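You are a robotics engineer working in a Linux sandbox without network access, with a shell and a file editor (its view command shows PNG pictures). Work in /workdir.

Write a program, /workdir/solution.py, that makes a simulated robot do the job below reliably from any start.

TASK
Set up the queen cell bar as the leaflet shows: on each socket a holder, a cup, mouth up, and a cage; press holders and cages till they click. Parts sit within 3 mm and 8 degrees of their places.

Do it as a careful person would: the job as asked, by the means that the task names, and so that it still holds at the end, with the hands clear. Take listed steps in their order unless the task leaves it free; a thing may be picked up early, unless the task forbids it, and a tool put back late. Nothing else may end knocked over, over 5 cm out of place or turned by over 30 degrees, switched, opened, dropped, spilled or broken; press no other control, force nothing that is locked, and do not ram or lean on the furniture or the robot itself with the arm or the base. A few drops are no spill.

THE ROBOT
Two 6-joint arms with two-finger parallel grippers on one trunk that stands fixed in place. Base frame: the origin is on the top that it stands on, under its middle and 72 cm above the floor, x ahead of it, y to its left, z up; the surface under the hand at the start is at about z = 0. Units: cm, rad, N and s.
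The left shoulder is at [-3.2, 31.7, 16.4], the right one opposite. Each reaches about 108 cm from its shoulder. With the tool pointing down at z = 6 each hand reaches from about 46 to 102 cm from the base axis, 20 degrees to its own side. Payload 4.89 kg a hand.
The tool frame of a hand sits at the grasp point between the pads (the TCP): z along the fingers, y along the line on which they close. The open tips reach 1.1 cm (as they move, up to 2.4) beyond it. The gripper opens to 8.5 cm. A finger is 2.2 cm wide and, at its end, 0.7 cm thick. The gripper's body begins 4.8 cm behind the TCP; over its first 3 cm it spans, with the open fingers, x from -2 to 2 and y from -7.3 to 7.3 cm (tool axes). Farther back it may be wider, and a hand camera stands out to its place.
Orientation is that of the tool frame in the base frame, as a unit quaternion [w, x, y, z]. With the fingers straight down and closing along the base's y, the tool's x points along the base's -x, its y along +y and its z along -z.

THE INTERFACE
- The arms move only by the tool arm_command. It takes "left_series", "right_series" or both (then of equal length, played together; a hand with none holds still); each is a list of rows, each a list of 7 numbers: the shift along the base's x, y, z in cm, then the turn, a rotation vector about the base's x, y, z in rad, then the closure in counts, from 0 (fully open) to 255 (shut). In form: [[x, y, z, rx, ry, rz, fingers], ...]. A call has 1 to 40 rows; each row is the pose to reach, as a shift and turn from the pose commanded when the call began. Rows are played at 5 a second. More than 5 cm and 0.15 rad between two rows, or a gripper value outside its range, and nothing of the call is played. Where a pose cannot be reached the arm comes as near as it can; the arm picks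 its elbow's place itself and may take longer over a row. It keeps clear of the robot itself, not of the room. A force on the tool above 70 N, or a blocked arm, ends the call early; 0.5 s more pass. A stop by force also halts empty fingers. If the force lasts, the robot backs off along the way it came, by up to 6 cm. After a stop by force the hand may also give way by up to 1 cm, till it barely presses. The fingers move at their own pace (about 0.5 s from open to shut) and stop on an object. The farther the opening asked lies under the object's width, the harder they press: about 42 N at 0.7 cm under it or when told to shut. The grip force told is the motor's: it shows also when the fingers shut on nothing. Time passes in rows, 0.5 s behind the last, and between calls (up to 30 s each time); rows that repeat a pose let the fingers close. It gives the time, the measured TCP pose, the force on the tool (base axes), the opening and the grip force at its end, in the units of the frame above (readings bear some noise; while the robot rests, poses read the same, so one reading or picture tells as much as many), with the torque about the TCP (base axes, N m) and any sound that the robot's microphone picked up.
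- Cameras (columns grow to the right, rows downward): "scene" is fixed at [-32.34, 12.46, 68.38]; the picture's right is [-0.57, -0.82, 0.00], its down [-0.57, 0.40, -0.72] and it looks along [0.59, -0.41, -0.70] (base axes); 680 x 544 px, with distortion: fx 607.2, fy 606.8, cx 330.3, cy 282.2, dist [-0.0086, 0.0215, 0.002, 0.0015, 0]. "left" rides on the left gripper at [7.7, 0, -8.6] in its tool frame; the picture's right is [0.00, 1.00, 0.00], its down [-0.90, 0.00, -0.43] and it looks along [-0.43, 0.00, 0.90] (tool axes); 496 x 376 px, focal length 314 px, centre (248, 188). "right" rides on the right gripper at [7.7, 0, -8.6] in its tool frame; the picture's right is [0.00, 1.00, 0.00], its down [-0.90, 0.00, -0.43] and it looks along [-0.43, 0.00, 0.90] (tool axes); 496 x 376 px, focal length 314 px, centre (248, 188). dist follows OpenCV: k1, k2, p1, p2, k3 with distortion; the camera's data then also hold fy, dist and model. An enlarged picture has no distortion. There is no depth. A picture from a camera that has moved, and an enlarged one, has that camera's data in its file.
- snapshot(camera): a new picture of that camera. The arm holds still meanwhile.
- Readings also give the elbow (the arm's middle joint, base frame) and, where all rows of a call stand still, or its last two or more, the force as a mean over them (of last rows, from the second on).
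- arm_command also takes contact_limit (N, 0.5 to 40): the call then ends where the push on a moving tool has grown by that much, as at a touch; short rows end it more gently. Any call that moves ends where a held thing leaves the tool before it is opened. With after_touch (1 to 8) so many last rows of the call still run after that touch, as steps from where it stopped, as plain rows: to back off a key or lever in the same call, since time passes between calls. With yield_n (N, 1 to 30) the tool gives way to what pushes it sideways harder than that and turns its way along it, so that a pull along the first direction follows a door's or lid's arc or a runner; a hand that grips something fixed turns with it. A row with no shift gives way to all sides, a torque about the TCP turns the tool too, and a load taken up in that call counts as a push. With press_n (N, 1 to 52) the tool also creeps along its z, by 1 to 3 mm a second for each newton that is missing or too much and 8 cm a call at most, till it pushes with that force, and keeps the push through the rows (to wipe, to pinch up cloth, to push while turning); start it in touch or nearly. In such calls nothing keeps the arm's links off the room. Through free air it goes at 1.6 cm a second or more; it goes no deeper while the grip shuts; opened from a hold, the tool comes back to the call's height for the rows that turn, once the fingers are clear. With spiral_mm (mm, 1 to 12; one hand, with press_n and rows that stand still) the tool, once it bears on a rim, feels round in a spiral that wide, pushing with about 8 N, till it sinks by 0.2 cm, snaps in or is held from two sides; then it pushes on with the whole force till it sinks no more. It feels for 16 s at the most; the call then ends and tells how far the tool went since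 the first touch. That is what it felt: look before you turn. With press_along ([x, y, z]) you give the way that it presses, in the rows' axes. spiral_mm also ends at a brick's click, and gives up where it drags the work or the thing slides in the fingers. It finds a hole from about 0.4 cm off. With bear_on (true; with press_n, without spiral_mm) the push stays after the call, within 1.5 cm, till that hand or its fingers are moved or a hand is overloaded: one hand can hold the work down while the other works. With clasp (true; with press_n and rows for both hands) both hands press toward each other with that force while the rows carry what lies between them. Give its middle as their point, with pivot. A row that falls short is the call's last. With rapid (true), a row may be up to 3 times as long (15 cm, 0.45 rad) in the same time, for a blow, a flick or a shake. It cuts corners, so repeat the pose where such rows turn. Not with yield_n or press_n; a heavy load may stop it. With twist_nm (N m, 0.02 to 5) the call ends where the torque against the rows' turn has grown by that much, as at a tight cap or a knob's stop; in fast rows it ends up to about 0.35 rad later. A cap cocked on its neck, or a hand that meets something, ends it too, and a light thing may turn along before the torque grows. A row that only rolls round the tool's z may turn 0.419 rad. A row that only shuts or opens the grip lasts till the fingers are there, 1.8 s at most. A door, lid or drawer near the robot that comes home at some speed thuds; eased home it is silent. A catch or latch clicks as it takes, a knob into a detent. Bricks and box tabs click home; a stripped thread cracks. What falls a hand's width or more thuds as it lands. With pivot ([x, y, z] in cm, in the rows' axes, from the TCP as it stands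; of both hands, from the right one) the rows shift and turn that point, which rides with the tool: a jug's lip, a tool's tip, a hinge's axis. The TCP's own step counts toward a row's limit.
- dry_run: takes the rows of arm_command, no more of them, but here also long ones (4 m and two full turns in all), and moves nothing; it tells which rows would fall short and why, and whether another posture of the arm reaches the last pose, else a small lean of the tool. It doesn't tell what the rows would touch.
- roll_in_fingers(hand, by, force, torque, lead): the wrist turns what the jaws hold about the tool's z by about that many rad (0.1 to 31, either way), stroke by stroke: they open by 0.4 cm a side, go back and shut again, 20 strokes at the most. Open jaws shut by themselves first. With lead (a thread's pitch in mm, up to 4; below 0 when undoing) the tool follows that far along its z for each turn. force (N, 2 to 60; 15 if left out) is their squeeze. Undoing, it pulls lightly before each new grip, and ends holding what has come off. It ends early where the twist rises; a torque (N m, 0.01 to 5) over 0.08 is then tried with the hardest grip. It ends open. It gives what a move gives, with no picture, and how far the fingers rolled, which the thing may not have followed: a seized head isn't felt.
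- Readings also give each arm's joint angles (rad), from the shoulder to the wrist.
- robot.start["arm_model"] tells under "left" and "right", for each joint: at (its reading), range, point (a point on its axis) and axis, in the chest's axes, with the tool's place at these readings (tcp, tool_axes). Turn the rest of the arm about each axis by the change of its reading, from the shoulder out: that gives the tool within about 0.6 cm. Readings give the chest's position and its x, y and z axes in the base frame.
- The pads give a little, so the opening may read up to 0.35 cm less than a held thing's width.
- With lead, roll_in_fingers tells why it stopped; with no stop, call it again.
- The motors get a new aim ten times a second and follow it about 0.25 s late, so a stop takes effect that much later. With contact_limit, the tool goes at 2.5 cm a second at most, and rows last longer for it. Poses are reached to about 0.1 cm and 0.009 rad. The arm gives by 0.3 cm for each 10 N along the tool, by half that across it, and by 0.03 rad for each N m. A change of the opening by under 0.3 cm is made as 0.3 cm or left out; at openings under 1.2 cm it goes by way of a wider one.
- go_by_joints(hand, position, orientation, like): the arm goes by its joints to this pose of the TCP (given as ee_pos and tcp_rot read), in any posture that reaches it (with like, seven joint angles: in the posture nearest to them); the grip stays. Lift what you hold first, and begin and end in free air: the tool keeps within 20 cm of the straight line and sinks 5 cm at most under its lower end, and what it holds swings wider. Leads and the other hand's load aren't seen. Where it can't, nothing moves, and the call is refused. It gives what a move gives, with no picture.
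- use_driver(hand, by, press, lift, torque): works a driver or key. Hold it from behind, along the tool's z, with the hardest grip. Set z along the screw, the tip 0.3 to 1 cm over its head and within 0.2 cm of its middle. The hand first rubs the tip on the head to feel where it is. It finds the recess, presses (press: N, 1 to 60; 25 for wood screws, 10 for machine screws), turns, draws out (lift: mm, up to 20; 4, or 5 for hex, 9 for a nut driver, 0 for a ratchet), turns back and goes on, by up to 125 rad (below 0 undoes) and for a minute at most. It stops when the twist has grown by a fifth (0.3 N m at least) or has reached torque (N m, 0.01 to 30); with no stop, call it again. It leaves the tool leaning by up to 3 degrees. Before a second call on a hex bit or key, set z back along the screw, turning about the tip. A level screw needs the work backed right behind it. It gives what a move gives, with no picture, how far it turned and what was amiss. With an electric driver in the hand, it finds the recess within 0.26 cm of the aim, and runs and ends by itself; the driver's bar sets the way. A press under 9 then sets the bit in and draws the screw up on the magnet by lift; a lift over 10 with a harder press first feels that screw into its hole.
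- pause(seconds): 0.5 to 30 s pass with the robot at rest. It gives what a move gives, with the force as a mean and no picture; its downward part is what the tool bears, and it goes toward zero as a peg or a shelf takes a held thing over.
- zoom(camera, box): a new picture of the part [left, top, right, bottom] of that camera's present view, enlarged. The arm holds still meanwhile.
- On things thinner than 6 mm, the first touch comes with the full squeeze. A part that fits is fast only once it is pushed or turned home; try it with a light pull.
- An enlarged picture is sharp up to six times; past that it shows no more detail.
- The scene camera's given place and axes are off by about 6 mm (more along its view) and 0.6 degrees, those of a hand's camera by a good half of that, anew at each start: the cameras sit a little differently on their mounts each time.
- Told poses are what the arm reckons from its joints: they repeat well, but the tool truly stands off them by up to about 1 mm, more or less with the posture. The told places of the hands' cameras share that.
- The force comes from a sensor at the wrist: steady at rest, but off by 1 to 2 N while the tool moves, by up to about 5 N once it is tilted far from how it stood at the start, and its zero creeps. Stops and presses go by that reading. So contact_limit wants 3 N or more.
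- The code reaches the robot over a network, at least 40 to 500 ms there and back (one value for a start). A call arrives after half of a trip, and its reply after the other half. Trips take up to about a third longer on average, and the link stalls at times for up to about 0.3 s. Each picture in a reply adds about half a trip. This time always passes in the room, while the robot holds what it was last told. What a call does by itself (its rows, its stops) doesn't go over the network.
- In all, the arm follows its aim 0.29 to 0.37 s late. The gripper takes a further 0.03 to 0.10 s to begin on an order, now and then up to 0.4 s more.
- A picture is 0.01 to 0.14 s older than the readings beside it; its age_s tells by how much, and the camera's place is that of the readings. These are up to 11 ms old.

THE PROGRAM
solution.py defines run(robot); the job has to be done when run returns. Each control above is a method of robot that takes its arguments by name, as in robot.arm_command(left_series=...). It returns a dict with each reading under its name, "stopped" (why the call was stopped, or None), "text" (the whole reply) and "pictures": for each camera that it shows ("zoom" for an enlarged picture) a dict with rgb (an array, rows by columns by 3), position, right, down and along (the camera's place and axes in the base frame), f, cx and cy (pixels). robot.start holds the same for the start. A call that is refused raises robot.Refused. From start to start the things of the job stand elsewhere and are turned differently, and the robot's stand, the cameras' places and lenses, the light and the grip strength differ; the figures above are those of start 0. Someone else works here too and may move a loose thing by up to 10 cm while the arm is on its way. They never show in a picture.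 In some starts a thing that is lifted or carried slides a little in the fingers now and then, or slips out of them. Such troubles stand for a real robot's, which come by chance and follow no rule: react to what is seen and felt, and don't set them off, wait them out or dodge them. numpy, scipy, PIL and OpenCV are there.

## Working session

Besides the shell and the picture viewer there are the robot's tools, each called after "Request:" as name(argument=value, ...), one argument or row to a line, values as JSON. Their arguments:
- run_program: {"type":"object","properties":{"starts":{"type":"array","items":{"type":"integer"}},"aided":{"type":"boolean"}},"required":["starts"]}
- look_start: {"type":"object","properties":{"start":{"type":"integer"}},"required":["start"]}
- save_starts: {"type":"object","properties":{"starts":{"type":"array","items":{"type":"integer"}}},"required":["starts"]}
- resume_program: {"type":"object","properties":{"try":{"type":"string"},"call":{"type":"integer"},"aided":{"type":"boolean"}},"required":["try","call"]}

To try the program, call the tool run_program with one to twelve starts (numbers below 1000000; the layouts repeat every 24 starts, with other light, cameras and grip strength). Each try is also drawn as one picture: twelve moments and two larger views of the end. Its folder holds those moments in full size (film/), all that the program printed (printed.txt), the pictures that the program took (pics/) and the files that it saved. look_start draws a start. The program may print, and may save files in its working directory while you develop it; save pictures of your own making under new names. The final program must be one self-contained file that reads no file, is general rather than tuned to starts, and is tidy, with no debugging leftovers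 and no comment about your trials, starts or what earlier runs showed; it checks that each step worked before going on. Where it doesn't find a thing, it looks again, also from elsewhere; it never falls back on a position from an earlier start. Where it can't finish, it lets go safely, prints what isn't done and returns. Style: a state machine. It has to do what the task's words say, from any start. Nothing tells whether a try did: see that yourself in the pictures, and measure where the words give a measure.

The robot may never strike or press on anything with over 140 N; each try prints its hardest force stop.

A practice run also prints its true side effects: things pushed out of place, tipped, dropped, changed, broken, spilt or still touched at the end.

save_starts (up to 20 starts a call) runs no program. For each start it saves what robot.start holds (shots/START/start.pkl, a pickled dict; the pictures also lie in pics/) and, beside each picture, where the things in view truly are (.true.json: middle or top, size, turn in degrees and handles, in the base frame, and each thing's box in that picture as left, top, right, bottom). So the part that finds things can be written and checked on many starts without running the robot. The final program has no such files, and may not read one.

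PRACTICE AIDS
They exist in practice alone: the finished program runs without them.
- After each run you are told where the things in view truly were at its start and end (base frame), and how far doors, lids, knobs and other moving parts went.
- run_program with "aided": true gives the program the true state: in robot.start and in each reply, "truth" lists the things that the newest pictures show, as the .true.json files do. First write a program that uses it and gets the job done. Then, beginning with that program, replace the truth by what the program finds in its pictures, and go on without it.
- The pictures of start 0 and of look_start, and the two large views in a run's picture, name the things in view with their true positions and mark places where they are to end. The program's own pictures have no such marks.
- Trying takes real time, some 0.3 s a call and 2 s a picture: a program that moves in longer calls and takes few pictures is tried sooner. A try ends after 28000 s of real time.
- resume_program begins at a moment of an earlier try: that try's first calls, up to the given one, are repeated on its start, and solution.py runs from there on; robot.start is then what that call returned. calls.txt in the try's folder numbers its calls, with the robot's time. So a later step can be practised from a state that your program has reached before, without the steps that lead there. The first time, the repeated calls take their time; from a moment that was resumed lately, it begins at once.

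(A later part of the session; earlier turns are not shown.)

```bash
cd /workdir; cat src/00_head.py src/10_room.py
```

```text
"""Sets up a queen cell bar: a holder on every socket, then the cups, then the cages.

The hand cameras find the things by their colours and measure them by fitting
their outlines. A model of the arms and the bench picks a hand, a grip and a
clear way for each part. A state machine (class Job) runs and checks the steps.
Lengths are in cm, angles in rad, forces in N; a pose is a 4 x 4 matrix.
"""
from copy import copy
from dataclasses import dataclass, replace
from enum import Enum, auto

import cv2
import numpy as np
from scipy.optimize import least_squares
from scipy.spatial.transform import Rotation

UP = np.array([0.0, 0.0, 1.0])


# ------------------------------------------------------------------ the things

@dataclass(frozen=True)
class Kind:
    """A kind of part: a tube whose axis points up once it is mounted."""
    name: str
    radius: float
    length: float
    bore: float     # radius of its mouth
    bevel: float    # of the edge at its lower end
    seat: float     # height of its lower end when it is home
    entry: float    # ... when it comes level with what is on the socket
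    caught: float   # ... when that guides it
    bare: float     # length of its lower end that the fingers have to leave free
    squeeze: float  # how far under its width the fingers are told to close
    press: float    # hardest push that the grip passes on; zero if it doesn't click


HOLDER = Kind("holder", radius=0.9, length=2.0, bore=0.615, bevel=0.0,
              seat=3.7, entry=4.5, caught=4.7, bare=0.55, squeeze=0.8, press=10.0)
CUP = Kind("cup", radius=0.6, length=1.6, bore=0.475, bevel=0.13,
           seat=5.0, entry=5.7, caught=5.4, bare=0.7, squeeze=0.3, press=0.0)
CAGE = Kind("cage", radius=1.35, length=6.6, bore=1.1, bevel=0.0,
            seat=2.9, entry=6.6, caught=5.56, bare=2.2, squeeze=0.8, press=36.0)
STEPS = (HOLDER, CUP, CAGE)
HOLDER_CHAMFER = 0.13
MOST_FAILURES = 6  # with one part, before it is left

SOCKETS = (-9.0, -3.0, 3.0, 9.0)  # along the bar, from its middle
BAR_HALF_LENGTH, BAR_HALF_WIDTH, BAR_TOP = 17.0, 1.4, 2.6
PLATE_HALF_LENGTH, PLATE_TOP, PEG_TOP = 1.59, 2.88, 4.5
CRADLE = (17.6, 4.0, 1.2)  # half length, half width, height
BAR_BLOCKS = (  # middle along the bar, half length, half width, height
    (0.0, *CRADLE), (0.0, BAR_HALF_LENGTH, BAR_HALF_WIDTH, PLATE_TOP),
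    (-12.8, 1.9, 2.5, 3.0), (12.8, 1.9, 2.5, 3.0),
    (-14.4, 0.5, 1.4, 7.2), (14.4, 0.5, 1.4, 7.2))
BENCH = (-66.0, -38.0), (66.0, 50.0)  # the bench that the cradle is screwed to, in the bar's frame
BENCH_BORDER = 3.5                    # which is as yellow as a cage
WALL_BEHIND_BAR = 50.0
LEAFLET_HALF_WIDTH, LEAFLET_DEPTH, LEAFLET_HEIGHT = 21.0, 19.3, 26.5
LEAFLET_SLOPE = np.radians(62)


@dataclass(eq=False)
class Part:
    """A part: its middle and its axis, which points to the end that goes on top."""
    kind: Kind
    centre: np.ndarray
    axis: np.ndarray
    known: bool = False  # whether it has been seen which end is which
    looks: int = 0       # how often that has been tried
    failures: float = 0
    lodged: bool = False  # caught on the bar or its cradle, at any height and slope

    def along(self, height):
        """The point of the axis that lies so far from the lower end."""
        return self.centre + np.multiply.outer(height - self.kind.length / 2, self.axis)

    def ring(self, height, radius, angles, toward=(0.48, 0.6, 0.64)):
        """Points around the axis; the angles count from the side that faces the given way."""
        side = unit(np.cross(self.axis, toward))
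        return self.along(height) + radius * swing(np.cross(side, self.axis), side, angles)

    def hull(self, margin=0.0):
        return np.vstack([self.ring(height, self.kind.radius + margin, circle(16))
                          for height in (-margin, self.kind.length + margin)])

    def moved(self, pose):
        return replace(self, centre=place(pose, self.centre), axis=pose[:3, :3] @ self.axis)

    def span(self, jaws=(0.0, 1.0, 0.0)):
        """Its width between jaws that close along this line."""
        return self.kind.length if abs(self.axis @ jaws) > 0.7 else 2 * self.kind.radius

    @property
    def lying(self):
        return abs(self.axis[2]) < 0.7

    @property
    def in_doubt(self):
        return not self.known and not self.lodged and self.looks < 3


# -------------------------------------------------------------------- geometry

def norm(vectors):
    return np.sqrt(dot(vectors, vectors))


def dot(a, b):
    return np.einsum("...i,...i->...", a, b)


def unit(vectors):
    return vectors / np.maximum(norm(vectors), 1e-9)[..., None]


def level(yaw):
    """The level unit vector with this bearing."""
    return np.stack([np.cos(yaw), np.sin(yaw), np.zeros_like(yaw)], -1)


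def bearing(vector):
    return np.arctan2(vector[..., 1], vector[..., 0])


def swing(first, second, angle):
    """The vector that has turned by this angle from the first toward the second."""
    angle = np.asarray(angle)[..., None]
    return np.cos(angle) * first + np.sin(angle) * second


def make_pose(axes, position):
    shape = np.broadcast_shapes(np.shape(axes)[:-2], np.shape(position)[:-1])
    pose = np.tile(np.eye(4), shape + (1, 1))
    pose[..., :3, :3], pose[..., :3, 3] = axes, position
    return pose


def flat_pose(x, y, yaw):
    return make_pose(Rotation.from_rotvec(yaw * UP).as_matrix(), [x, y, 0.0])


def small_pose(shift_and_turn):
    return make_pose(Rotation.from_rotvec(shift_and_turn[3:]).as_matrix(), shift_and_turn[:3])


def shifted(pose, shift):
    return make_pose(pose[..., :3, :3], pose[..., :3, 3] + shift)


def place(pose, points):
    """Points that are given in the frame of a pose, in the frame around it."""
    return np.asarray(points) @ pose[:3, :3].T + pose[:3, 3]


def local(pose, points):
    return (points - pose[:3, 3]) @ pose[:3, :3]


def difference(poses, origin):
    """Shifts and rotation vectors that lead from the origin to the poses."""
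    turn = Rotation.from_matrix(poses[..., :3, :3] @ origin[:3, :3].T).as_rotvec()
    return np.concatenate([poses[..., :3, 3] - origin[:3, 3], turn], -1)


def tool_axes(yaw, tilt):
    """A tool whose jaws close level. Its camera is on the side of the bearing
    yaw, and the fingers swing from straight down toward that side by tilt."""
    side = level(np.asarray(yaw, float))
    x, z = swing(side, UP, tilt), swing(-UP, side, tilt)
    return np.stack([x, np.cross(z, x), z], -1)


def circle(count):
    return np.linspace(0, 2 * np.pi, count, endpoint=False)


def grid(*values):
    """Every combination of the values, one in each row."""
    return np.stack(np.meshgrid(*values, indexing="ij"), -1).reshape(-1, len(values)).astype(float)


# ------------------------------------------------------- the arms and the room

UPPER_ARM, FOREARM, SIDE_OFFSET, WRIST_LINK, WRIST_TO_TCP = 42.5, 39.2, 13.4, 10.0, 24.2
PAD_HALF_WIDTH, PAD_TIP, PAD_LENGTH = 1.1, 2.42, 3.75
FULL_OPENING = 8.52
LEAST_CARE = 0.15   # share of the margins that is kept where there is no other way
TRAVEL_FLOOR = 3.0  # on their way the hands stay above whatever lies about
LEVERS = np.array([70.0, 70.0, 50.0, 28.0, 26.0, 10.0])  # cm that a rad of each joint moves the hand


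class Arm:
    """Kinematics of an arm, for the posture with the elbow up and the wrist ahead."""

    def __init__(self, name, start):
        model = start["arm_model"][name]
        self.name, self.side = name, 1.0 if name == "left" else -1.0
        self.base = np.add(model["point"][0], start["chest position"])
        self.limits = np.delete(model["range"], 2, 0) + [0.08, -0.08]
        self.limits[2, 0] = 0.35
        self.limits[4] = 0.35, np.pi - 0.35
        self.joints = np.delete(start[name + "_joint angles"], 2)
        self.shunned = np.zeros((0, 6))  # postures in which something has failed

    def shun(self, pose):
        self.shunned = np.vstack([self.shunned, np.nan_to_num(self.solve(pose))])[-12:]

    def from_shunned(self, joints):
        return norm((joints[..., None, :] - self.shunned) * LEVERS)

    def skeleton(self, joints):
        """Inward direction, elbow, forearm's end, wrist direction and tool pose."""
        turn, lift, bend, pitch, lean, roll = np.moveaxis(joints, -1, 0)
        ahead = level(-self.side * turn)
        inward = self.side * np.cross(ahead, UP)
        elbow = self.base + UPPER_ARM * swing(UP, ahead, lift)
        end = elbow + FOREARM * swing(UP, ahead, lift + bend)
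        link = swing(ahead, -UP, lift + bend - pitch)
        z = swing(inward, swing(-UP, -ahead, lift + bend - pitch), lean)
        x = swing(-link, self.side * np.cross(z, link), roll)
        tcp = end + SIDE_OFFSET * inward + WRIST_LINK * link + WRIST_TO_TCP * z
        return inward, elbow, end, link, make_pose(np.stack([x, np.cross(z, x), z], -1), tcp)

    def forward(self, joints):
        return self.skeleton(joints)[-1]

    def solve(self, poses):
        """Joint angles for tool poses; NaN where a pose is out of reach."""
        x, z = poses[..., :3, 0], poses[..., :3, 2]
        wrist = poses[..., :3, 3] - WRIST_TO_TCP * z - self.base
        with np.errstate(invalid="ignore"):
            heading = bearing(wrist) + self.side * np.arcsin(SIDE_OFFSET / norm(wrist[..., :2]))
            ahead = level(heading)
            lean = np.arccos(self.side * dot(z, np.cross(ahead, UP)))
            droop = np.arctan2(-dot(z, ahead), -z[..., 2])
            link = swing(ahead, -UP, droop)
            end = wrist - WRIST_LINK * link
            out, high = dot(end, ahead), end[..., 2]
            bend = np.arccos((out ** 2 + high ** 2 - UPPER_ARM ** 2 - FOREARM ** 2)
                             / (2 * UPPER_ARM * FOREARM))
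        lift = np.arctan2(out, high) - np.arctan2(FOREARM * np.sin(bend),
                                                  UPPER_ARM + FOREARM * np.cos(bend))
        roll = np.arctan2(self.side * dot(x, np.cross(z, link)), -dot(x, link))
        joints = np.stack([-self.side * heading, lift, bend, lift + bend - droop, lean, roll], -1)
        allowed = ((joints > self.limits[:, 0]) & (joints < self.limits[:, 1])).all(-1)
        return np.where(allowed[..., None], joints, np.nan)

    def limbs(self, joints):
        """Capsules (end, end, radius): shoulder, upper arm, elbow, forearm, three wrist joints."""
        inward, elbow, end, link, tool = self.skeleton(joints)
        side, wrist = SIDE_OFFSET * inward, end + SIDE_OFFSET * inward + WRIST_LINK * link
        return [(self.base + 0 * inward, self.base + 16 * inward, 6.6),
                (self.base + side, elbow + side, 5.2),
                (elbow - inward, elbow + 16 * inward, 6.8),
                (elbow, end, 4.6),
                (end - 3 * inward, end + side, 4.6),
                (end + side - 3.5 * link, wrist, 4.6),
                (wrist - 3.5 * tool[..., :3, 2], wrist + 9 * tool[..., :3, 2], 4.4)]


def pad_tip(opening):
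    """How far the pads reach beyond the TCP."""
    return PAD_TIP - 0.1 * (opening / 2 - 0.6) ** 2


def hand_balls(opening):
    """Balls (x, y, z, radius in the tool frame) that fill the gripper and its camera."""
    half, tip = opening / 2, pad_tip(opening)
    finger = [(x, half + 0.35, tip - back, 0.35)
              for x in (-0.75, 0.0, 0.75) for back in (0.35, 1.1, 1.9, 2.8)]
    finger += [(0.0, half + 0.75, tip - back, 0.65) for back in (1.15, 2.1, 3.1)]
    finger += [(x, y, z, 0.9) for x in (-0.7, 0.7) for y, z in (
        (half + 0.9, tip - 4.3), (half + 2.4, tip - 5.0), (half / 2 + 4.3, tip - 7.2),
        (6.1, tip - 9.4))]
    finger += [(0.0, half / 2 + 0.8, -4.6, 1.9), (0.0, 2.2, -7.6, 2.2), (0.0, 2.8, -10.8, 1.3),
               (2.4, 1.4, -10.8, 1.3), (-4.3, 0.9, -9.3, 1.5), (-4.3, 0.9, -11.0, 1.5)]
    middle = [(0.0, 0.0, -12.6, 4.0), (5.5, 0.0, -11.3, 1.2), (8.3, 0.0, -9.85, 2.2)]
    return np.vstack([finger, np.multiply(finger, (1, -1, 1, 1)), middle])


def part_balls(part):
    inset = min(part.kind.radius, part.kind.length / 2)
    centres = part.along(np.linspace(inset, part.kind.length - inset, 4))
    return np.column_stack([centres, np.full(4, 1.2 * part.kind.radius)])


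def to_capsule(points, start, end, radius):
    start = np.asarray(start)[..., None, :]
    span = np.asarray(end)[..., None, :] - start
    share = np.clip(dot(points - start, span) / dot(span, span), 0, 1)
    return norm(points - start - share[..., None] * span) - radius


def to_corner(*excesses):
    """Distance to a body, from how far a point is beyond each of its square-set faces."""
    excess = np.stack(np.broadcast_arrays(*excesses), -1)
    return norm(np.maximum(excess, 0)) + np.minimum(excess.max(-1), 0)


def to_column(points, foot, radius, height):
    return to_corner(norm(points[..., :2] - foot[:2]) - radius, points[..., 2] - height)


def to_part(points, part):
    offset = points - part.centre
    height = offset @ part.axis
    return to_corner(norm(offset - height[..., None] * part.axis) - part.kind.radius,
                     abs(height) - part.kind.length / 2)


def overlap(part, other):
    return to_part(part_balls(part)[:, :3], other).min() < 0.3


def stopovers(arm, ends):
    """Yields postures that a way between two ends may lead through, the likeliest first."""
    chance, poses = np.random.default_rng(0), arm.forward(ends)
    yield ends[1]
    for rise in (4, 9, 16, 28):
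        yield from arm.solve(shifted(poses, rise * UP))
    for spread in np.linspace(0.2, 0.9, 90):
        shift = chance.uniform(3, 16) * (UP + chance.normal(0, 0.7, 3))
        yield from arm.solve(shifted(poses, shift))
        between = ends[0] + chance.random(6) * (ends[1] - ends[0]) - (0, spread / 2, 0, 0, 0, 0)
        yield np.clip(between + chance.normal(0, spread, 6), *arm.limits.T)


class Room:
    """What is known of the bench, and how much room it leaves the arms."""

    def __init__(self, arms):
        self.arms = arms
        self.bar = None      # pose: x along the bar, y toward the wall
        self.leaflet = None  # pose: the middle of its lower edge, y toward its back
        self.bulky = []      # (foot, radius, height) of other things on the bench
        self.care = 1.0      # the share of the usual margins that is kept
        self.loose = []
        self.mounted = [0] * len(SOCKETS)  # how many parts each socket has
        self.unfinished = set()            # sockets with one more part, which isn't home

    def socket(self, index, height=0.0):
        return place(self.bar, [SOCKETS[index], 0.0, height])

    def around_socket(self, index):
        return place(self.bar, grid(SOCKETS[index] + np.array([-4.8, 4.8]), (-1.8, 1.8), [BAR_TOP]))

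    def sockets_for(self, kind):
        return [index for index, count in enumerate(self.mounted)
                if count == STEPS.index(kind) and index not in self.unfinished]

    def seated(self, index, kind):
        return Part(kind, self.socket(index, kind.seat + kind.length / 2), UP, known=True)

    def mounted_parts(self):
        return [self.seated(index, kind) for index, count in enumerate(self.mounted)
                for kind in STEPS[:count + (index in self.unfinished)]]

    def has_place_for(self, part):
        """Whether a loose part can be there, with what is on the sockets."""
        pegs = place(self.bar, grid(SOCKETS, [0], [PEG_TOP]))
        pierced = part.kind is CAGE and part.lying and to_part(pegs, part).min() < 0.3
        return not pierced and not any(overlap(part, other) for other in self.mounted_parts())

    def missing(self, kind):
        """How many parts of this kind are neither mounted nor known to lie about."""
        return len(SOCKETS) - sum(part.kind is kind and part.failures < MOST_FAILURES
                                  for part in self.loose + self.mounted_parts())

    def lacks_parts(self):
        return any(self.missing(kind) > 0 for kind in STEPS)

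    def on_bench(self, points, margin=0.0):
        spots = local(self.bar, points)[..., :2]
        return ((spots - margin > BENCH[0]) & (spots + margin < BENCH[1])).all(-1)

    def bar_corners(self, margin):
        return [place(self.bar, grid(*[(-half - margin, half + margin) for half in (length, width)],
                                     (0, height)) + (middle, 0, 0))
                for middle, length, width, height in BAR_BLOCKS + ((0.0, 10.0, 0.6, PEG_TOP),)]

    def floors(self, point, doubt=0.3):
        """The heights at which a part may rest whose middle is over this point, give or take doubt."""
        along, across, _ = abs(local(self.bar, point))
        off_cradle = max(along - CRADLE[0], across - CRADLE[1])
        off_bar = max(along - BAR_HALF_LENGTH, across - BAR_HALF_WIDTH)
        tops = [(0.0, 0.5 - off_cradle), (CRADLE[2], max(off_cradle, 0.5 - off_bar)), (BAR_TOP, off_bar)]
        tops += [(kind.entry - 0.05, norm((point - self.socket(index))[:2]) - 0.5)
                 for kind in (HOLDER, CUP) for index in self.sockets_for(kind)]
        return {height for height, off in tops if off < doubt}

    def other(self, arm):
        return next(each for each in self.arms if each is not arm)

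    def to_furniture(self, points, care=None):
        """Room between points and the large fixed things, less a margin for each."""
        x, y, z = np.moveaxis(points, -1, 0)
        gaps = [(to_column(points, np.zeros(2), 5.0, 4.5), 1.1),
                (to_column(points, np.zeros(2), 4.6, 9.0), 0.6),
                (to_corner(abs(x) - 7.6, abs(y) - 2.7, abs(z - 10.0) - 1.2), 0.7),
                (to_corner(np.hypot(x + 7.0, y) - 3.7, abs(z - 10.5) - 1.7), 0.7),
                (to_capsule(points, (-0.8, 0.0, 11.0), (-19.0, 0.0, 102.0), 2.0), 1.0)]
        for arm in self.arms:
            gaps += [(to_column(points, arm.base, 7.3, 6.8), 3.0),
                     (to_column(points, arm.base, 6.3, 23.0), 1.9)]
        if self.leaflet is not None:
            across, back, _ = np.moveaxis(local(self.leaflet, points), -1, 0)
            face = z * np.cos(LEAFLET_SLOPE) - back * np.sin(LEAFLET_SLOPE)
            profile = np.maximum(np.maximum(face, back - LEAFLET_DEPTH), z - LEAFLET_HEIGHT)
            gaps.append((to_corner(abs(across) - LEAFLET_HALF_WIDTH, profile), 1.2))
        if self.bar is not None:
            gaps.append((WALL_BEHIND_BAR - local(self.bar, points)[..., 1], 0.0))
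        gaps += [(to_column(points, *thing), 1.5) for thing in self.bulky]
        return np.min([gap - (care or self.care) * margin for gap, margin in gaps], 0)

    def to_work(self, points, skip=None):
        """Room between points and the bar and the parts; skip is a part or a socket's index."""
        gaps = [to_part(points, part) for part in self.loose if part is not skip]
        if self.bar is not None:
            x, y, z = np.moveaxis(local(self.bar, points), -1, 0)
            gaps += [to_corner(abs(x - middle) - length, abs(y) - width, z - height)
                     for middle, length, width, height in BAR_BLOCKS]
            for index, count in enumerate(self.mounted):
                count += index in self.unfinished
                if index != skip:
                    top = STEPS[count - 1].seat + STEPS[count - 1].length if count else PEG_TOP
                    radius = CAGE.radius if count == len(STEPS) else 1.1
                    gaps.append(to_column(points, self.socket(index), radius, top))
        return np.min(gaps, 0) - 0.25 * self.care if gaps else np.full(points.shape[:-1], np.inf)

    def clearance(self, arm, joints, opening, held=None, skip=None, floor=0.0):
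        """Least room around an arm in each posture; below zero it may touch something."""
        joints = np.atleast_2d(joints)
        result = np.full(len(joints), -np.inf)
        reached = ~np.isnan(joints[:, 0])
        if not reached.any():
            return result
        tool, limbs = arm.forward(joints[reached]), arm.limbs(joints[reached])
        balls = hand_balls(opening)
        if held is not None:
            balls = np.vstack([balls, part_balls(held)])
        groups = [(balls[:, :3] @ tool[:, :3, :3].swapaxes(1, 2) + tool[:, None, :3, 3], balls[:, 3])]
        for (start, end, radius), count in zip(limbs[:0:-1], (4, 4, 4, 8, 4, 7)):
            groups.append((np.linspace(end, start, count, axis=1), np.full(count, radius)))
        points = np.concatenate([group[0] for group in groups], 1)[:, :-2]
        radii = np.concatenate([group[1] for group in groups])[:-2]
        gaps = self.to_furniture(points)
        other = self.other(arm)
        other_limbs, other_tool = other.limbs(other.joints), other.forward(other.joints)
        other_limbs.append((place(other_tool, [0, 0, -4]), place(other_tool, [2, 0, -10]), 8.5))
        for limb in other_limbs:
            gaps = np.minimum(gaps, to_capsule(points, *limb) - 2.2)
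        hand, wrist = len(balls), len(balls) + 8
        for limb, count in zip(limbs, (wrist, wrist, wrist, hand)):
            gaps[:, :count] = np.minimum(gaps[:, :count], to_capsule(points[:, :count], *limb) - 2.0)
        low = points[..., 2] - radii < 13.0
        gaps[low] = np.minimum(gaps[low], self.to_work(points[low], skip))
        to_floor = np.where(radii > 1.0, points[..., 2] - 0.5, np.inf)
        gaps = np.minimum(gaps, points[..., 2] - floor if floor else to_floor)
        result[reached] = (gaps - radii).min(1)
        return result

    def in_sight(self, eyes, targets, arm=None, joints=None):
        """Whether nothing large is between eyes and targets, with the arm in these postures."""
        shares = np.linspace(0, 1, 17)[:, None] ** 1.4
        points = (1 - shares) * targets[..., None, :] + shares * eyes[..., None, :]
        gaps = self.to_furniture(points, LEAST_CARE)
        for each in self.arms:
            for limb in each.limbs(joints if each is arm else each.joints)[:4]:
                gaps = np.minimum(gaps, to_capsule(points, *limb) - 0.5)
        return (gaps > 0).all(-1)

    def route(self, arm, goal, opening, held=None):
        """A clear way to the goal, as closely spaced joint angles, or None."""
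        def room_at(joints):
            return self.clearance(arm, joints, opening, held, floor=TRAVEL_FLOOR)

        def stretch(start, end):
            return np.linspace(start, end, int(norm((end - start) * LEVERS) / 1.2) + 2)

        def is_clear(way):
            need = (room_at_ends - 0.25 + 0.08 * norm((way[:, None] - ends) * LEVERS)).min(1)
            return (arm.from_shunned(way) >= keep_off).all() and all(
                (room_at(way[::step]) >= np.minimum(need[::step], 1.5)).all() for step in (6, 1))

        def extended(tree, stop):
            nearest = sorted(tree, key=lambda path: norm((path[-1] - stop) * LEVERS))[:3]
            return next((path + [stop] for path in sorted(nearest, key=len)
                         if is_clear(stretch(path[-1], stop))), None)

        ends = np.array([arm.joints, goal])
        room_at_ends = np.clip(room_at(ends), -2.0, 0.7)
        keep_off = np.minimum(arm.from_shunned(ends).min(0), 3.0) - 0.05
        trees = [[[end]] for end in ends]
        for stop in stopovers(arm, ends):
            if is_clear(stop[None]):
                paths = [extended(tree, stop) for tree in trees]
                if all(paths):
                    stops = paths[0] + paths[1][-2::-1]
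                    return np.vstack([stretch(a, b) for a, b in zip(stops, stops[1:])])
                for tree, path in zip(trees, paths):
                    tree += [path] if path else []
        return None
```

```bash
cd /workdir; cat src/40_hand.py src/50_job.py | head -420
```

```text
# ------------------------------------------------------------------- the hands

ROW_SHIFT, ROW_TURN, CALL_ROWS, CALL_TURN = 4.5, 0.135, 38, 2.7
CARRY_SHIFT = 2.5  # a part is carried more gently
COUNTS_PER_CM = 29.94


class Interrupted(Exception):
    """A move through free air has ended early or has fallen short."""


def camera_pose(data):
    axes = np.column_stack([data["right"], data["down"], data["along"]])
    return make_pose(Rotation.from_matrix(axes).as_matrix(), data["position"])


class Hand:
    """One arm with its gripper, force sensor and camera."""

    def __init__(self, robot, name):
        self.robot, self.name, self.arm = robot, name, Arm(name, robot.start)
        self.opening = FULL_OPENING  # what the fingers were last told
        self.held = None             # the part between them, in the tool frame
        self.seen_held = None        # ... and where the camera last saw it
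        self.clicked = False
        self.read(robot.start)
        self.lens = robot.start["pictures"][name]
        self.told_mount = np.linalg.inv(self.pose) @ camera_pose(self.lens)
        self.mount = self.told_mount
        self.bench_colour = np.zeros(3)

    def read(self, reply):
        turn = Rotation.from_quat(np.roll(reply[self.name + "_tcp_rot"], -1))
        self.pose = make_pose(turn.as_matrix(), reply[self.name + "_ee_pos"])
        self.force = np.array(reply[self.name + "_ft_force"])
        self.width, self.squeeze = reply[self.name + "_width"], reply[self.name + "_grasp_force"]
        self.clicked |= "snap" in str(reply.get("heard"))
        joints = self.arm.solve(self.pose)
        told = np.delete(reply[self.name + "_joint angles"], 2)
        self.arm.joints = joints if abs(joints - told).max() < 0.2 else told

    def feels_part(self):
        return self.held is not None and self.squeeze > 5.0

    def holding(self):
        """Whether the fingers have the part by the width by which they took it."""
        return self.feels_part() and -0.4 < self.width - self.held.span() < 0.25

    def lower_end(self):
        return place(self.pose, self.held.along(0.0))

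    def play(self, moves, opening=None, **options):
        """Plays shifts and turns from the commanded pose, then sets the opening; tells of a stop."""
        openings = [self.opening] * len(moves) + [self.opening if opening is None else opening]
        counts = np.clip(np.round((FULL_OPENING - np.array(openings)) * COUNTS_PER_CM), 0, 255)
        rows = [[*map(float, move), int(count)] for move, count in zip([*moves, moves[-1]], counts)]
        reply = self.robot.arm_command(**{self.name + "_series": rows}, **options)
        self.read(reply)
        if not reply["stopped"]:
            self.opening = openings[-1]
        return reply["stopped"]

    def set_opening(self, opening):
        self.play([np.zeros(6)], opening)

    def nudge(self, shift):
        """Shifts the commanded pose, whatever the tool bears on."""
        return self.play([np.r_[shift, 0, 0, 0]])

    def descend(self, depth):
        """Goes straight down, slowly, till the tool touches something."""
        depths = np.linspace(0, depth, int(depth / 0.2) + 2)[1:]
        return self.play(np.outer(depths, (0, 0, -1, 0, 0, 0)), contact_limit=4.0)

    def glide(self, pose, step=2.0, opening=None, **options):
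        """Goes straight to a pose that is near."""
        move = difference(pose, self.pose)
        count = min(int(max(norm(move[:3]) / step, norm(move[3:]) / ROW_TURN)) + 1, CALL_ROWS)
        return self.play(np.linspace(0, move, count + 1)[1:], opening, **options)

    def follow(self, way, opening=None):
        """Goes through free air along joint angles, easing in and out."""
        poses = self.arm.forward(way)
        turns = Rotation.from_matrix(poses[1:, :3, :3] @ poses[:-1, :3, :3].swapaxes(1, 2))
        efforts = np.maximum(norm(np.diff(poses[:, :3, 3], axis=0)) / (CARRY_SHIFT if self.held else ROW_SHIFT),
                             turns.magnitude() / ROW_TURN)
        count = int(efforts.sum()) + 3
        pace = np.minimum(3, np.minimum(np.arange(1, count + 1), np.arange(count, 0, -1)))
        marks = np.cumsum(pace) / pace.sum() * efforts.sum()
        poses = self.arm.forward(np.column_stack(
            [np.interp(marks, np.r_[0, np.cumsum(efforts)], joint) for joint in way.T]))
        origin = self.pose
        while len(poses):
            moves = difference(poses[:CALL_ROWS], origin)
            moves = moves[np.maximum.accumulate(norm(moves[:, 3:])) < CALL_TURN]
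            stopped = self.play(moves, opening if len(moves) == len(poses) else None)
            misses = norm(difference(poses[:len(moves)], self.pose) * (1, 1, 1, 10, 10, 10))
            if stopped or misses[-1] > 0.8:
                self.arm.shun(poses[min(misses.argmin() + 1, len(moves) - 1)])
                raise Interrupted(stopped or "the arm fell short")
            origin, poses = poses[len(moves) - 1], poses[len(moves):]

    def shoot(self, points=None, screened=True):
        """A new picture, enlarged around the points if any are given."""
        if points is None:
            data = self.robot.snapshot(camera=self.name)["pictures"][self.name]
        else:
            whole = Picture(self.lens, self.pose @ self.mount)
            pixels = whole.pixels(np.reshape(points, (-1, 3)))
            half = whole.size * np.clip((np.ptp(pixels, axis=0) / whole.size).max(), 1 / 6, 0.98) / 2
            middle = np.clip((pixels.min(0) + pixels.max(0)) / 2, half, whole.size - half)
            box = [float(value) for value in (*(middle - half), *(middle + half))]
            data = self.robot.zoom(camera=self.name, box=box)["pictures"]["zoom"]
        self.pose = camera_pose(data) @ np.linalg.inv(self.told_mount)
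        balls = hand_balls(self.width)
        balls = balls[balls[:, 2] > -7.0] if screened else balls[:0]
        screens = np.column_stack([place(self.pose, balls[:, :3]), balls[:, 3]])
        return Picture(data, self.pose @ self.mount, screens, self.bench_colour)

    def see_held(self, guess, slack):
        """Where the camera sees the held part, in the tool frame; None if it doesn't."""
        picture = self.shoot(guess.moved(self.pose).hull(0.8), False)
        part, found = fit_held(picture, guess.moved(self.pose), self.pose[:3, 1], slack)
        return part.moved(np.linalg.inv(self.pose)) if found > 0.4 else None

    def track_held(self):
        """Follows the held part if it has slid since it was last seen; tells whether it is seen."""
        before, now = self.seen_held, self.see_held(self.seen_held, 0.8)
        if now is None:
            return False
        slide, sight = now.centre - before.centre, unit(before.centre - self.mount[:3, 3])
        if (norm(np.cross(slide, sight)) > 0.1 or norm(slide) > 0.1 + 0.2 * now.kind.radius
                or norm(now.axis - before.axis) > 0.02):
            self.held, self.seen_held = replace(now, centre=self.held.centre + slide), now
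        return True

    def calibrate(self):
        """Finds how the camera truly sits, from its view of the open fingers."""
        pictures = [self.shoot(place(self.pose, grid((-1.3, 1.3), (3.7 * side, 5.5 * side), (-3.2, 2.0))), False)
                    for side in (-1, 1)]
        seeming, found = find_pads(pictures, self.pose)
        if found > 0.85:
            self.mount = np.linalg.inv(seeming) @ self.pose @ self.mount
        return found > 0.85


# --------------------------------------------------------------------- the job

WELL_SEEN = 0.65    # share of its outline that has to be found of a new part
STILL_THERE = 0.55  # ... and of one that is where it is expected
MOST_ROUNDS = 110   # of choosing a part or recovering
MOST_TILT = np.radians(7.5)
TIP_PUSH = 52.0     # hardest push with the finger tips
ARM_GIVE = 0.016    # cm for each N across the tool; along it, twice as much


class State(Enum):
    GET_READY = auto()
    FIND_BAR = auto()
    FIND_LEAFLET = auto()
    SEARCH = auto()
    CHOOSE = auto()
    INSPECT = auto()
    APPROACH = auto()
    PICK = auto()
    ALIGN = auto()
    INSERT = auto()
    RELEASE = auto()
    VERIFY = auto()
    PUSH_HOME = auto()
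    REVIEW = auto()
    PUT_DOWN = auto()
    RECOVER = auto()
    LET_GO = auto()
    FINISH = auto()
    DONE = auto()


class Job:
    """The state machine: each state is the method of its name, which returns the next state."""

    def __init__(self, robot):
        self.robot = robot
        self.hands = [Hand(robot, "left"), Hand(robot, "right")]
        self.room = Room([hand.arm for hand in self.hands])
        self.hand = self.hands[0]  # the one at work
        self.grip = None           # of the part in work
        self.overviews = []
        self.lost = []             # parts that were not where they had been seen
        self.search_from = None
        self.sweeps = 0            # searches in a row that left a part unfound
        self.rounds = 0
        self.attempts = 0          # of the present step with the part in work
        self.reviewed = 1          # steps of the leaflet that need no further look
        self.unloaded = 0.0        # the force reading in free air

    def run(self):
        state = State.GET_READY
        while state is not State.DONE:
            try:
                state = getattr(self, state.name.lower())()
            except (Interrupted, self.robot.Refused) as trouble:
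                print(f"{state.name} was interrupted: {trouble}")
                state = State.RECOVER
        for index, count in enumerate(self.room.mounted):
            lacking = ", ".join(kind.name for kind in STEPS[count:])
            print(f"Socket {index + 1}:", f"not done: {lacking}" if lacking else "complete")

    # Moving

    def move(self, hand, joints, opening=None):
        way = None if np.isnan(joints).any() else self.room.route(hand.arm, joints, hand.width, hand.held)
        if way is None:
            hand.arm.shun(hand.arm.forward(joints))
            raise Interrupted("there is no clear way")
        hand.follow(way, opening)

    def rest(self, hand):
        posture = rest_posture(self.room, hand.arm)
        if travel(hand.arm, posture) > 0.2:
            self.move(hand, posture, FULL_OPENING)

    def use(self, arm):
        """Gives the work to this arm; the other one makes way."""
        for hand in self.hands:
            if hand.arm is arm:
                self.hand = hand
            else:
                self.rest(hand)

    def look_at(self, target, distance, directions=(UP,), tolerance=0.6):
        """Brings a hand's camera to a view of the target; tells whether that has worked."""
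        views = [(*with_other_at_rest(self.room, hand.arm, viewing_posture, hand.mount, target,
                                      distance, directions, tolerance), hand) for hand in self.hands]
        cost, joints, hand = min(views, key=lambda view: view[0] + (view[2] is not self.hand))
        if not np.isfinite(cost):
            return False
        try:
            self.use(hand.arm)
            self.move(hand, joints, FULL_OPENING)
        except Interrupted as trouble:
            print(f"A view was given up: {trouble}")
            return False
        return True

    def over_socket(self, height):
        """The tool pose that holds the part on the socket's axis, its lower end at this height."""
        held = self.hand.held
        axes = tool_axes(bearing(self.grip.target[:3, 0]), lean_of(held.axis))
        return holding_poses(held, axes, self.room.socket(self.grip.socket, height))

    def push(self, limit, lowest):
        """Pushes straight down in small steps till it clicks, then eases off."""
        hand, clicked, start = self.hand, self.hand.clicked, self.hand.pose
        self.grip.pressed = True
        for _ in range(24):
            load = hand.force - self.unloaded
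            if hand.clicked != clicked or load[2] > limit or hand.pose[2, 3] < lowest:
                break
            aside = 0.008 * load[:2] - 0.7 * (hand.pose - start)[:2, 3]
            step = np.clip((limit - load[2]) / 45, 0.12, 0.3)
            hand.nudge(np.r_[aside * (norm(aside) > 0.04), -step])
        for _ in range(5):
            load = hand.force - self.unloaded
            if load[2] < 2.5:
                break
            hand.nudge(max(load[2] * ARM_GIVE * (1 + hand.pose[2, 2] ** 2), 0.1) * UP)

    # Measuring

    def measure_bar(self, picture, slack):
        """Corrects the bar's pose by this picture; tells whether the bar was seen."""
        picture.screens = np.vstack([picture.screens, *map(part_balls, self.room.mounted_parts())])
        pose, found = fit_pose([(picture, picture.rgb)], bar_outline, self.room.bar,
                               (slack, slack, 0, 0, 0, 0.02 * slack), slack)
        if found > 0.5:  # the more level the view, the less it tells about the bar's distance
            ahead, doubt = level(bearing(picture.pose[:3, 2])), max(1 - (picture.pose[2, 2] / 0.8) ** 2, 0)
            self.room.bar = shifted(pose, doubt * ((self.room.bar - pose)[:3, 3] @ ahead) * ahead)
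        return found > 0.5

    def measure_socket(self):
        """Measures the bar from over the socket, or from farther back if the fingers hide it."""
        hand, room = self.hand, self.room
        for back in (0.0, 2.5, 5.0):
            pose = self.over_socket(hand.held.kind.entry + OVER_SOCKET + 0.5 * back)
            joints = hand.arm.solve(shifted(pose, -back * level(bearing(pose[:3, 0]))))
            if not back or room.clearance(hand.arm, joints, hand.width, hand.held) > 0:
                self.move(hand, joints)
                picture = hand.shoot(room.around_socket(self.grip.socket))
                picture.screens = np.vstack([picture.screens, part_balls(hand.held.moved(hand.pose))])
                if self.measure_bar(picture, 0.5):
                    return True
        return False

    def measure_seated(self, index, kind):
        """The part of this kind on a socket, from the present view; None if it isn't seen."""
        part = self.room.seated(index, kind)
        picture = self.hand.shoot(np.vstack([part.hull(0.8), self.room.around_socket(index)]))
        seen, found = fit_seated(picture, part)
        placed = norm((seen.centre - part.centre)[:2]) < 0.7 and seen.axis[2] > np.cos(0.5)
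        if found > STILL_THERE and placed and colour_share(picture, seen) > 0.35:
            return with_ends_told(picture, seen)
        return None

    def look_for_seated(self, index, kind):
        """The same, but before it gives None it also looks from two other places."""
        room = self.room
        beside_bar = [unit(UP + side * room.bar[:3, 1]) for side in (0.8, -0.8)]
        seen = self.measure_seated(index, kind)
        for distance in (28.0, 21.0):
            if seen is None and self.look_at(room.socket(index, kind.entry), distance, beside_bar, 0.35):
                self.measure_bar(self.hand.shoot(room.around_socket(index)), 0.5)
                seen = self.measure_seated(index, kind)
                if seen is None:
                    self.hand.arm.shun(self.hand.pose)
        return seen

    def take_stock(self, also_on_bar=False):
        """Brings the list of loose parts up to date; gives the picture and its view of the bench."""
        room, hand = self.room, self.hand
        picture = hand.shoot()
        bench = open_bench(picture, room)
        bare = bench & ~picture.cover(*room.bar_corners(0.3), *(p.hull() for p in room.mounted_parts()))
        hand.bench_colour = picture.balance(bare)
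        room.loose = [part for part in room.loose if not picture.read(bare, part.hull()).all()
                      or colour_share(picture, part) > (0.3 if part.kind is CAGE else 0.08)]
        for kind in reversed(STEPS):
            mask = likely_pixels(picture, room, kind, also_on_bar and room.missing(kind) > 0) & bench
            for _ in range(7):
                patch = largest_patch(picture, mask, kind)
                if patch is None:
                    break
                part = self.examine(picture, kind, patch[0])
                if part is None or picture.read(bench, part.hull()).mean() < 0.5:
                    mask &= ~patch[1]
                else:
                    room.loose = [other for other in room.loose if not overlap(other, part)] + [part]
                    mask &= ~picture.cover(part.hull(0.6))
        return picture, bench

    def examine(self, picture, kind, point):
        """The part of this kind that an enlarged picture shows around a point, or None."""
        def failures(part):
            return max((old.failures for old in self.lost if overlap(old, part)), default=0)

        room = self.room
        corners = (0.7 * kind.length + 0.8) * grid((-1, 1), (-1, 1)) @ picture.pose[:3, :2].T
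        close = self.hand.shoot(point + corners)
        part, found = find_resting(close, kind, point, room)
        doubtful = found < WELL_SEEN or found < 0.9 and failures(part)
        if doubtful and self.lost and room.missing(kind) > 0:
            part, found = best_fit([(part, found), find_lodged(close, kind, point, room)])
        if found < WELL_SEEN or not room.has_place_for(part):
            return None
        part.failures = failures(part)
        return with_ends_told(close, part) if part.lying and kind is CAGE else part

    def sweep(self, spots, reach):
        """While a part is lacking, looks at the spots that are within reach; gives those not seen."""
        direction = unit(UP + 0.5 * level(2.4 * self.sweeps) * bool(self.sweeps))
        while len(spots) and self.room.lacks_parts() and norm((spots[0] - self.search_from)[:2]) < reach:
            unseen = norm(spots - spots[0]) > 3.5
            if self.look_at(spots[0], 36.0 if self.sweeps else 48.0, [direction], 0.8):
                picture, bench = self.take_stock()
                unseen &= picture.read(cv2.erode(np.uint8(bench), np.ones((11, 11))), spots) < 0.5
            spots = spots[unseen]
        return spots

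    def sweep_cradle(self):
        """While a part is lacking, looks closely along both sides of the bar."""
        room = self.room
        spots = grid([-11.0, 0.0, 11.0], [-2.5, 2.5], [BAR_TOP])
        for spot in spots[np.argsort(norm(spots - local(room.bar, self.search_from)))]:
            direction = unit(UP + 0.16 * spot[1] * room.bar[:3, 1])
            if room.lacks_parts() and self.look_at(place(room.bar, spot), 26.0, [direction], 0.3):
                self.take_stock(also_on_bar=True)

    # Setbacks

    def fail(self, weight=1.0):
        self.grip.part.failures += weight

    def lose(self, near):
        """Gives up what was known of the part in work, so that it is looked for."""
        self.fail()
        self.lost.append(self.grip.part)
        self.room.loose = [part for part in self.room.loose if part is not self.grip.part]
        self.hand.held, self.grip, self.search_from = None, None, near
        return State.SEARCH

    # The states

    def get_ready(self):
        """Raises the hands and finds how their cameras sit."""
        for hand in self.hands:
            for roll in (0.0, 0.7, -0.7):
                self.move(hand, rest_posture(self.room, hand.arm) + (0, 0, 0, 0, 0, roll), FULL_OPENING)
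                if hand.calibrate():
                    break
            self.overviews.append((hand, hand.shoot()))
        return State.FIND_BAR

    def find_bar(self):
        finds = [(*find_bar(picture), picture) for _, picture in self.overviews]
        for spot in grid([25, 50], [0, -25, 25], [BAR_TOP]):
            if best_fit(finds)[1] < 0.7 and self.look_at(spot, 62.0):
                picture = self.hand.shoot()
                self.overviews.append((self.hand, picture))
                finds.append((*find_bar(picture), picture))
        for self.room.bar, match, picture in sorted(finds, key=lambda find: -find[1]):
            if match > 0.6 and self.measure_bar(picture, 1.0):
                self.search_from = self.room.bar[:3, 3]
                return State.FIND_LEAFLET
        print("The bar was not found.")
        self.room.bar = None
        return State.FINISH

    def find_leaflet(self):
```

```bash
cd /workdir; cat src/40_hand.py src/50_job.py | tail -n +421
```

```text
        """Finds the leaflet's stand and other large things, to keep clear of them."""
        room = self.room
        around_bar = place(room.bar, grid((-45, 45), (-20, 12), [0]))
        for spot in place(room.bar, grid([0, 25, -25], [10], [2])):
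            if self.look_at(spot, 62.0):
                self.overviews.append((self.hand, self.hand.shoot()))
            for hand, picture in self.overviews:
                hand.bench_colour = picture.balance(picture.cover(around_bar))
            pictures = [picture for _, picture in self.overviews if picture.bench_colour.any()]
            room.leaflet, room.bulky = find_leaflet(pictures, room.bar), find_skeps(pictures, room.bar)
            if room.leaflet is not None:
                break
        return State.SEARCH

    def search(self):
        """Looks the bench over, outward from search_from, till every part is accounted for."""
        room = self.room
        spots = grid(*(np.arange(low + 2, high, 3) for low, high in zip(*BENCH)), [1.4])
        order = np.argsort(norm((spots - local(room.bar, self.search_from)) * (1, 1.6, 0)))
        spots = place(room.bar, spots[order])
        spots = spots[room.to_furniture(spots) > 0]
        if self.lost or self.sweeps:
            spots = self.sweep(spots, 18.0)
            self.sweep_cradle()
        self.sweep(spots, np.inf)
        self.sweeps = self.sweeps + 1 if room.lacks_parts() else 0
        return State.CHOOSE

    def choose(self):
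        """Picks the next part of the leaflet's first unfinished step, and a grip for it."""
        room, self.grip = self.room, None
        self.rounds += 1
        if self.rounds > MOST_ROUNDS:
            return State.FINISH
        if min(room.mounted) > self.reviewed:
            return State.REVIEW
        for kind in STEPS:
            sockets = room.sockets_for(kind)
            if not sockets:
                continue
            parts = [part for part in room.loose if part.kind is kind and part.failures < MOST_FAILURES]
            parts = [part for part in parts if part.lodged or part.centre[2] > PEG_TOP] or parts
            unsure = [part for part in parts if part.in_doubt and (part.lying or part.failures)]
            if unsure:
                nearest = min(unsure, key=lambda part: norm(part.centre - self.hand.pose[:3, 3]))
                self.grip = Grip(self.hand.arm, nearest)
                return State.INSPECT
            self.grip = best_grip(room, self.hand.arm, parts, sockets)
            if self.grip is not None:
                return State.APPROACH
            for part in parts:
                part.failures = MOST_FAILURES
            if room.missing(kind) > 0 and self.sweeps < 3:
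                return State.SEARCH
        return State.FINISH

    def inspect(self):
        """Looks into one end of a lying part."""
        part = self.grip.part
        part.looks += 1
        if self.look_at(part.centre, 25.0, [unit(UP + side * part.axis) for side in (1.2, -1.2)], 0.3):
            picture = self.hand.shoot(part.hull(1.6))
            seen, found = fit_resting(picture, part, 0.7)
            seen = with_ends_told(picture, seen)
            if found < STILL_THERE or not seen.known:
                self.hand.arm.shun(self.hand.pose)
            if found < STILL_THERE:
                return self.lose(part.centre)
            part.centre, part.axis, part.known = seen.centre, seen.axis, seen.known
        return State.CHOOSE

    def approach(self):
        """Goes to just before the grip, and checks that the part and its neighbours haven't moved."""
        room, grip, part = self.room, self.grip, self.grip.part
        self.use(grip.arm)
        self.move(self.hand, grip.arm.solve(shifted(grip.pose, grip.approach)), grip.opening)
        planned_gap = room.clearance(grip.arm, grip.arm.solve(grip.pose), grip.opening, skip=part)
        self.take_stock()
        picture = self.hand.shoot(part.hull(1.6))
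        seen, found = fit_resting(picture, part, 0.7)
        if part not in room.loose or found < STILL_THERE:
            grip.arm.shun(grip.pose)
            return self.lose(part.centre)
        turn = np.cross(part.axis, seen.axis)[2]
        grip.pose = shifted(flat_pose(0, 0, turn) @ shifted(grip.pose, -part.centre), seen.centre)
        if norm(seen.centre - part.centre) > 0.8 or abs(turn) > 0.15:
            seen.known = False
        seen = with_ends_told(picture, seen)
        as_planned = seen.axis @ part.axis > 0 and (seen.known or not seen.in_doubt and (not seen.lying or grip.socket is None))
        part.centre, part.axis, part.known = seen.centre, seen.axis, seen.known
        gap = room.clearance(grip.arm, grip.arm.solve(grip.pose), grip.opening, skip=part)
        if as_planned and gap > min(planned_gap, 0.0) - 0.05:
            return State.PICK
        self.fail(0.5)
        return State.CHOOSE

    def pick(self):
        """Takes the part, checks that the fingers feel it and the camera sees it, and lifts it."""
        hand, grip, kind = self.hand, self.grip, self.grip.part.kind
        hand.glide(grip.pose, 0.5, contact_limit=6.0)
        if norm(hand.pose[:3, 3] - grip.pose[:3, 3]) < 0.35:
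            hand.held = as_held(grip.part, hand.pose)
            hand.set_opening(hand.held.span() - kind.squeeze)
        if not hand.holding():
            hand.arm.shun(grip.pose)
            hand.set_opening(grip.opening)
            hand.glide(shifted(grip.pose, grip.approach), 1.5)
            return self.lose(grip.part.centre)
        self.room.loose.remove(grip.part)
        self.attempts, hand.clicked = 0, False
        if grip.socket is not None:
            hand.seen_held = hand.see_held(hand.held, 0.2) or hand.held
        hand.glide(shifted(grip.pose, grip.approach), 1.5)
        if not hand.holding():
            return State.RECOVER
        return State.PUT_DOWN if grip.socket is None else State.ALIGN

    def align(self):
        """Brings the part over the socket, and measures both till they are in line."""
        hand, index, kind = self.hand, self.grip.socket, self.grip.part.kind
        for _ in range(3 if self.measure_socket() else 0):
            hand.glide(self.over_socket(kind.entry + OVER_SOCKET))
            if not hand.holding():
                return State.RECOVER
            before, seen = hand.held, hand.track_held()
            seated = hand.arm.solve(self.over_socket(kind.seat))
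            if (spare_depth(hand.held, np.eye(4)[None]) < 0
                    or self.room.clearance(hand.arm, seated, hand.width, skip=index) < -0.1):
                break
            if seen and hand.held is before:
                return State.INSERT
        hand.arm.shun(hand.pose)
        self.fail()
        return State.PUT_DOWN

    def insert(self):
        """Lowers the part, feels for the way in if it meets a rim, and presses as the grip allows."""
        hand, kind = self.hand, self.grip.part.kind
        for _ in range(8):
            miss = (self.room.socket(self.grip.socket) - hand.lower_end()) * (1, 1, 0)
            if norm(miss) < (0.035 if kind is HOLDER else 0.06):
                break
            hand.nudge(0.6 * miss)
        self.unloaded = hand.force
        if hand.holding():
            hand.descend(hand.lower_end()[2] - kind.seat)
        if hand.holding() and kind.caught < hand.lower_end()[2] < kind.caught + 0.5:
            hand.play(np.zeros((2, 6)), press_n=6.0, spiral_mm=3.0, press_along=[0.0, 0.0, -1.0])
        if not hand.holding():
            return State.RECOVER
        if hand.lower_end()[2] > kind.caught:
            hand.glide(self.over_socket(kind.entry + OVER_SOCKET))
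            self.attempts += 1
            self.fail(0.4)
            return State.ALIGN if self.attempts < 2 else State.PUT_DOWN
        if kind.press:
            self.push(kind.press, self.over_socket(kind.seat - 0.4)[2, 3])
        return State.RELEASE

    def release(self):
        hand, kind = self.hand, self.grip.part.kind
        hand.held, self.attempts = None, 0
        hand.set_opening(2 * kind.radius + 1.0)
        hand.glide(shifted(hand.pose, (HOVER + 1.0) * UP), 1.5)
        return State.VERIFY

    def verify(self):
        """A part is mounted when it is seen upright on its seat and, if it should, has clicked."""
        room, grip, index, kind = self.room, self.grip, self.grip.socket, self.grip.part.kind
        clicked = any(hand.clicked and hand.arm is grip.arm for hand in self.hands)
        room.unfinished.add(index)
        seen = self.look_for_seated(index, kind)
        room.unfinished.remove(index)
        if seen is None and not clicked:
            return self.lose(room.socket(index))
        seen = seen or room.seated(index, kind)
        self.attempts += 1
        offset, grip.part.axis = seen.centre - room.seated(index, kind).centre, seen.axis
        down, overturned = offset[2] < (0.45 if clicked else 0.3), seen.axis[2] < 0 and not clicked
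        upright = abs(seen.axis[2]) > np.cos(MOST_TILT) and not overturned
        # Whatever is fast on a socket would take the bar along, so it is never taken again.
        free = not grip.pressed or overturned and self.attempts > 2
        if down and upright and (clicked or not kind.press) or clicked and self.attempts > 2:
            room.mounted[index] += 1
        elif free and not clicked and (overturned or norm(offset[:2]) > 0.35):
            spot = np.r_[seen.centre[:2], kind.seat if down else kind.entry]
            room.loose.append(replace(resting(kind, spot, seen.axis), failures=grip.part.failures + 1))
        else:
            room.unfinished.add(index)
            return State.PUSH_HOME if self.attempts <= 4 else State.CHOOSE
        return State.CHOOSE

    def push_home(self):
        """Sets the finger tips on the part's top, draws it upright, and presses."""
        self.use(self.grip.arm)
        hand, room, index, kind = self.hand, self.room, self.grip.socket, self.grip.part.kind
        opening = 0.7 * (kind is HOLDER)
        yaws = circle(24)
        poses = make_pose(tool_axes(yaws, 0 * yaws), room.socket(index, kind.seat + kind.length + PAD_TIP))
        joints = hand.arm.solve(poses)
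        gaps = room.clearance(hand.arm, joints, opening, skip=index)
        home = poses[np.argmin(tightness(gaps) + travel(hand.arm, joints) + reluctance(hand.arm, joints))]
        askew = 1.6 * self.grip.part.axis * (1, 1, 0) * (0 < self.grip.part.axis[2] < np.cos(0.06))
        self.move(hand, hand.arm.solve(shifted(home, 2.5 * UP + askew)), opening)
        self.unloaded = hand.force
        hand.descend(2.5)
        if askew.any():
            hand.nudge(-askew)
        if kind.press:
            self.push(TIP_PUSH, home[2, 3] - 0.5)
        hand.glide(shifted(home, HOVER * UP), 1.5, 2 * kind.radius + 1.5)
        return State.VERIFY

    def review(self):
        """After the cups and after the cages: checks that every socket still has its own."""
        room = self.room
        beside_bar = [unit(UP + side * room.bar[:3, 1]) for side in (0.8, -0.8)]
        self.look_at(place(room.bar, [0, 0, PEG_TOP]), 28.0, beside_bar, 0.35)
        for index, count in enumerate(room.mounted):
            if self.look_for_seated(index, STEPS[count - 1]) is None:
                room.mounted[index] -= 1
                self.search_from = room.socket(index)
        self.reviewed = min(room.mounted)
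        return State.SEARCH

    def put_down(self):
        """Brings the held part to an open place, to be taken anew."""
        hand, grip = self.hand, self.grip
        if grip.socket is not None or grip.target is None:
            tilt = level_tilt(hand.held, grip.pose)
            places = resting_places(self.room, hand.arm, hand.held, tilt, hand.pose[:3, 3])
            grip.socket, grip.target, hand.held.known = None, next(places, grip.pose), False
        target, grip.target = grip.target, None
        self.move(hand, hand.arm.solve(shifted(target, HOVER * UP)))
        return State.LET_GO

    def let_go(self):
        """Lowers the held part straight down till it rests on something, and opens the fingers."""
        hand, kind = self.hand, self.grip.part.kind
        part = hand.held.moved(hand.pose)
        spot = part.centre * (1, 1, 0)
        hand.glide(resting_poses(hand.held, hand.pose[None, :3, :3], spot)[0], 0.35, contact_limit=4.0)
        axis = unit(part.axis * ((1, 1, 0) if part.lying else UP))
        self.room.loose.append(replace(resting(kind, spot, axis), known=part.known,
                                       failures=self.grip.part.failures + 0.5))
        hand.set_opening(hand.held.span() + 1.5)
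        hand.held, self.grip = None, None
        hand.glide(shifted(hand.pose, HOVER * UP), 1.5)
        return State.CHOOSE

    def recover(self):
        """After a stop or a failed grip: sets down what is still held, looks for what is not."""
        hand, room, grip = self.hand, self.room, self.grip
        self.rounds += 1
        if self.rounds > MOST_ROUNDS + 10:
            return State.DONE
        if room.bar is None:
            return State.GET_READY
        if grip is None:
            return State.CHOOSE
        self.fail()
        if grip.part in room.loose:
            return State.CHOOSE
        if hand.feels_part():
            self.attempts += 1
            return State.PUT_DOWN if self.attempts < 6 else State.LET_GO
        if grip.socket in room.unfinished:
            return State.VERIFY
        if grip.socket is not None and norm((hand.pose[:3, 3] - room.socket(grip.socket))[:2]) < 4.0:
            return State.RELEASE
        hand.set_opening(grip.opening)
        return self.lose(hand.pose[:3, 3])

    def finish(self):
        for hand in self.hands:
            self.rest(hand)
        return State.DONE


def run(robot):
    Job(robot).run()
```

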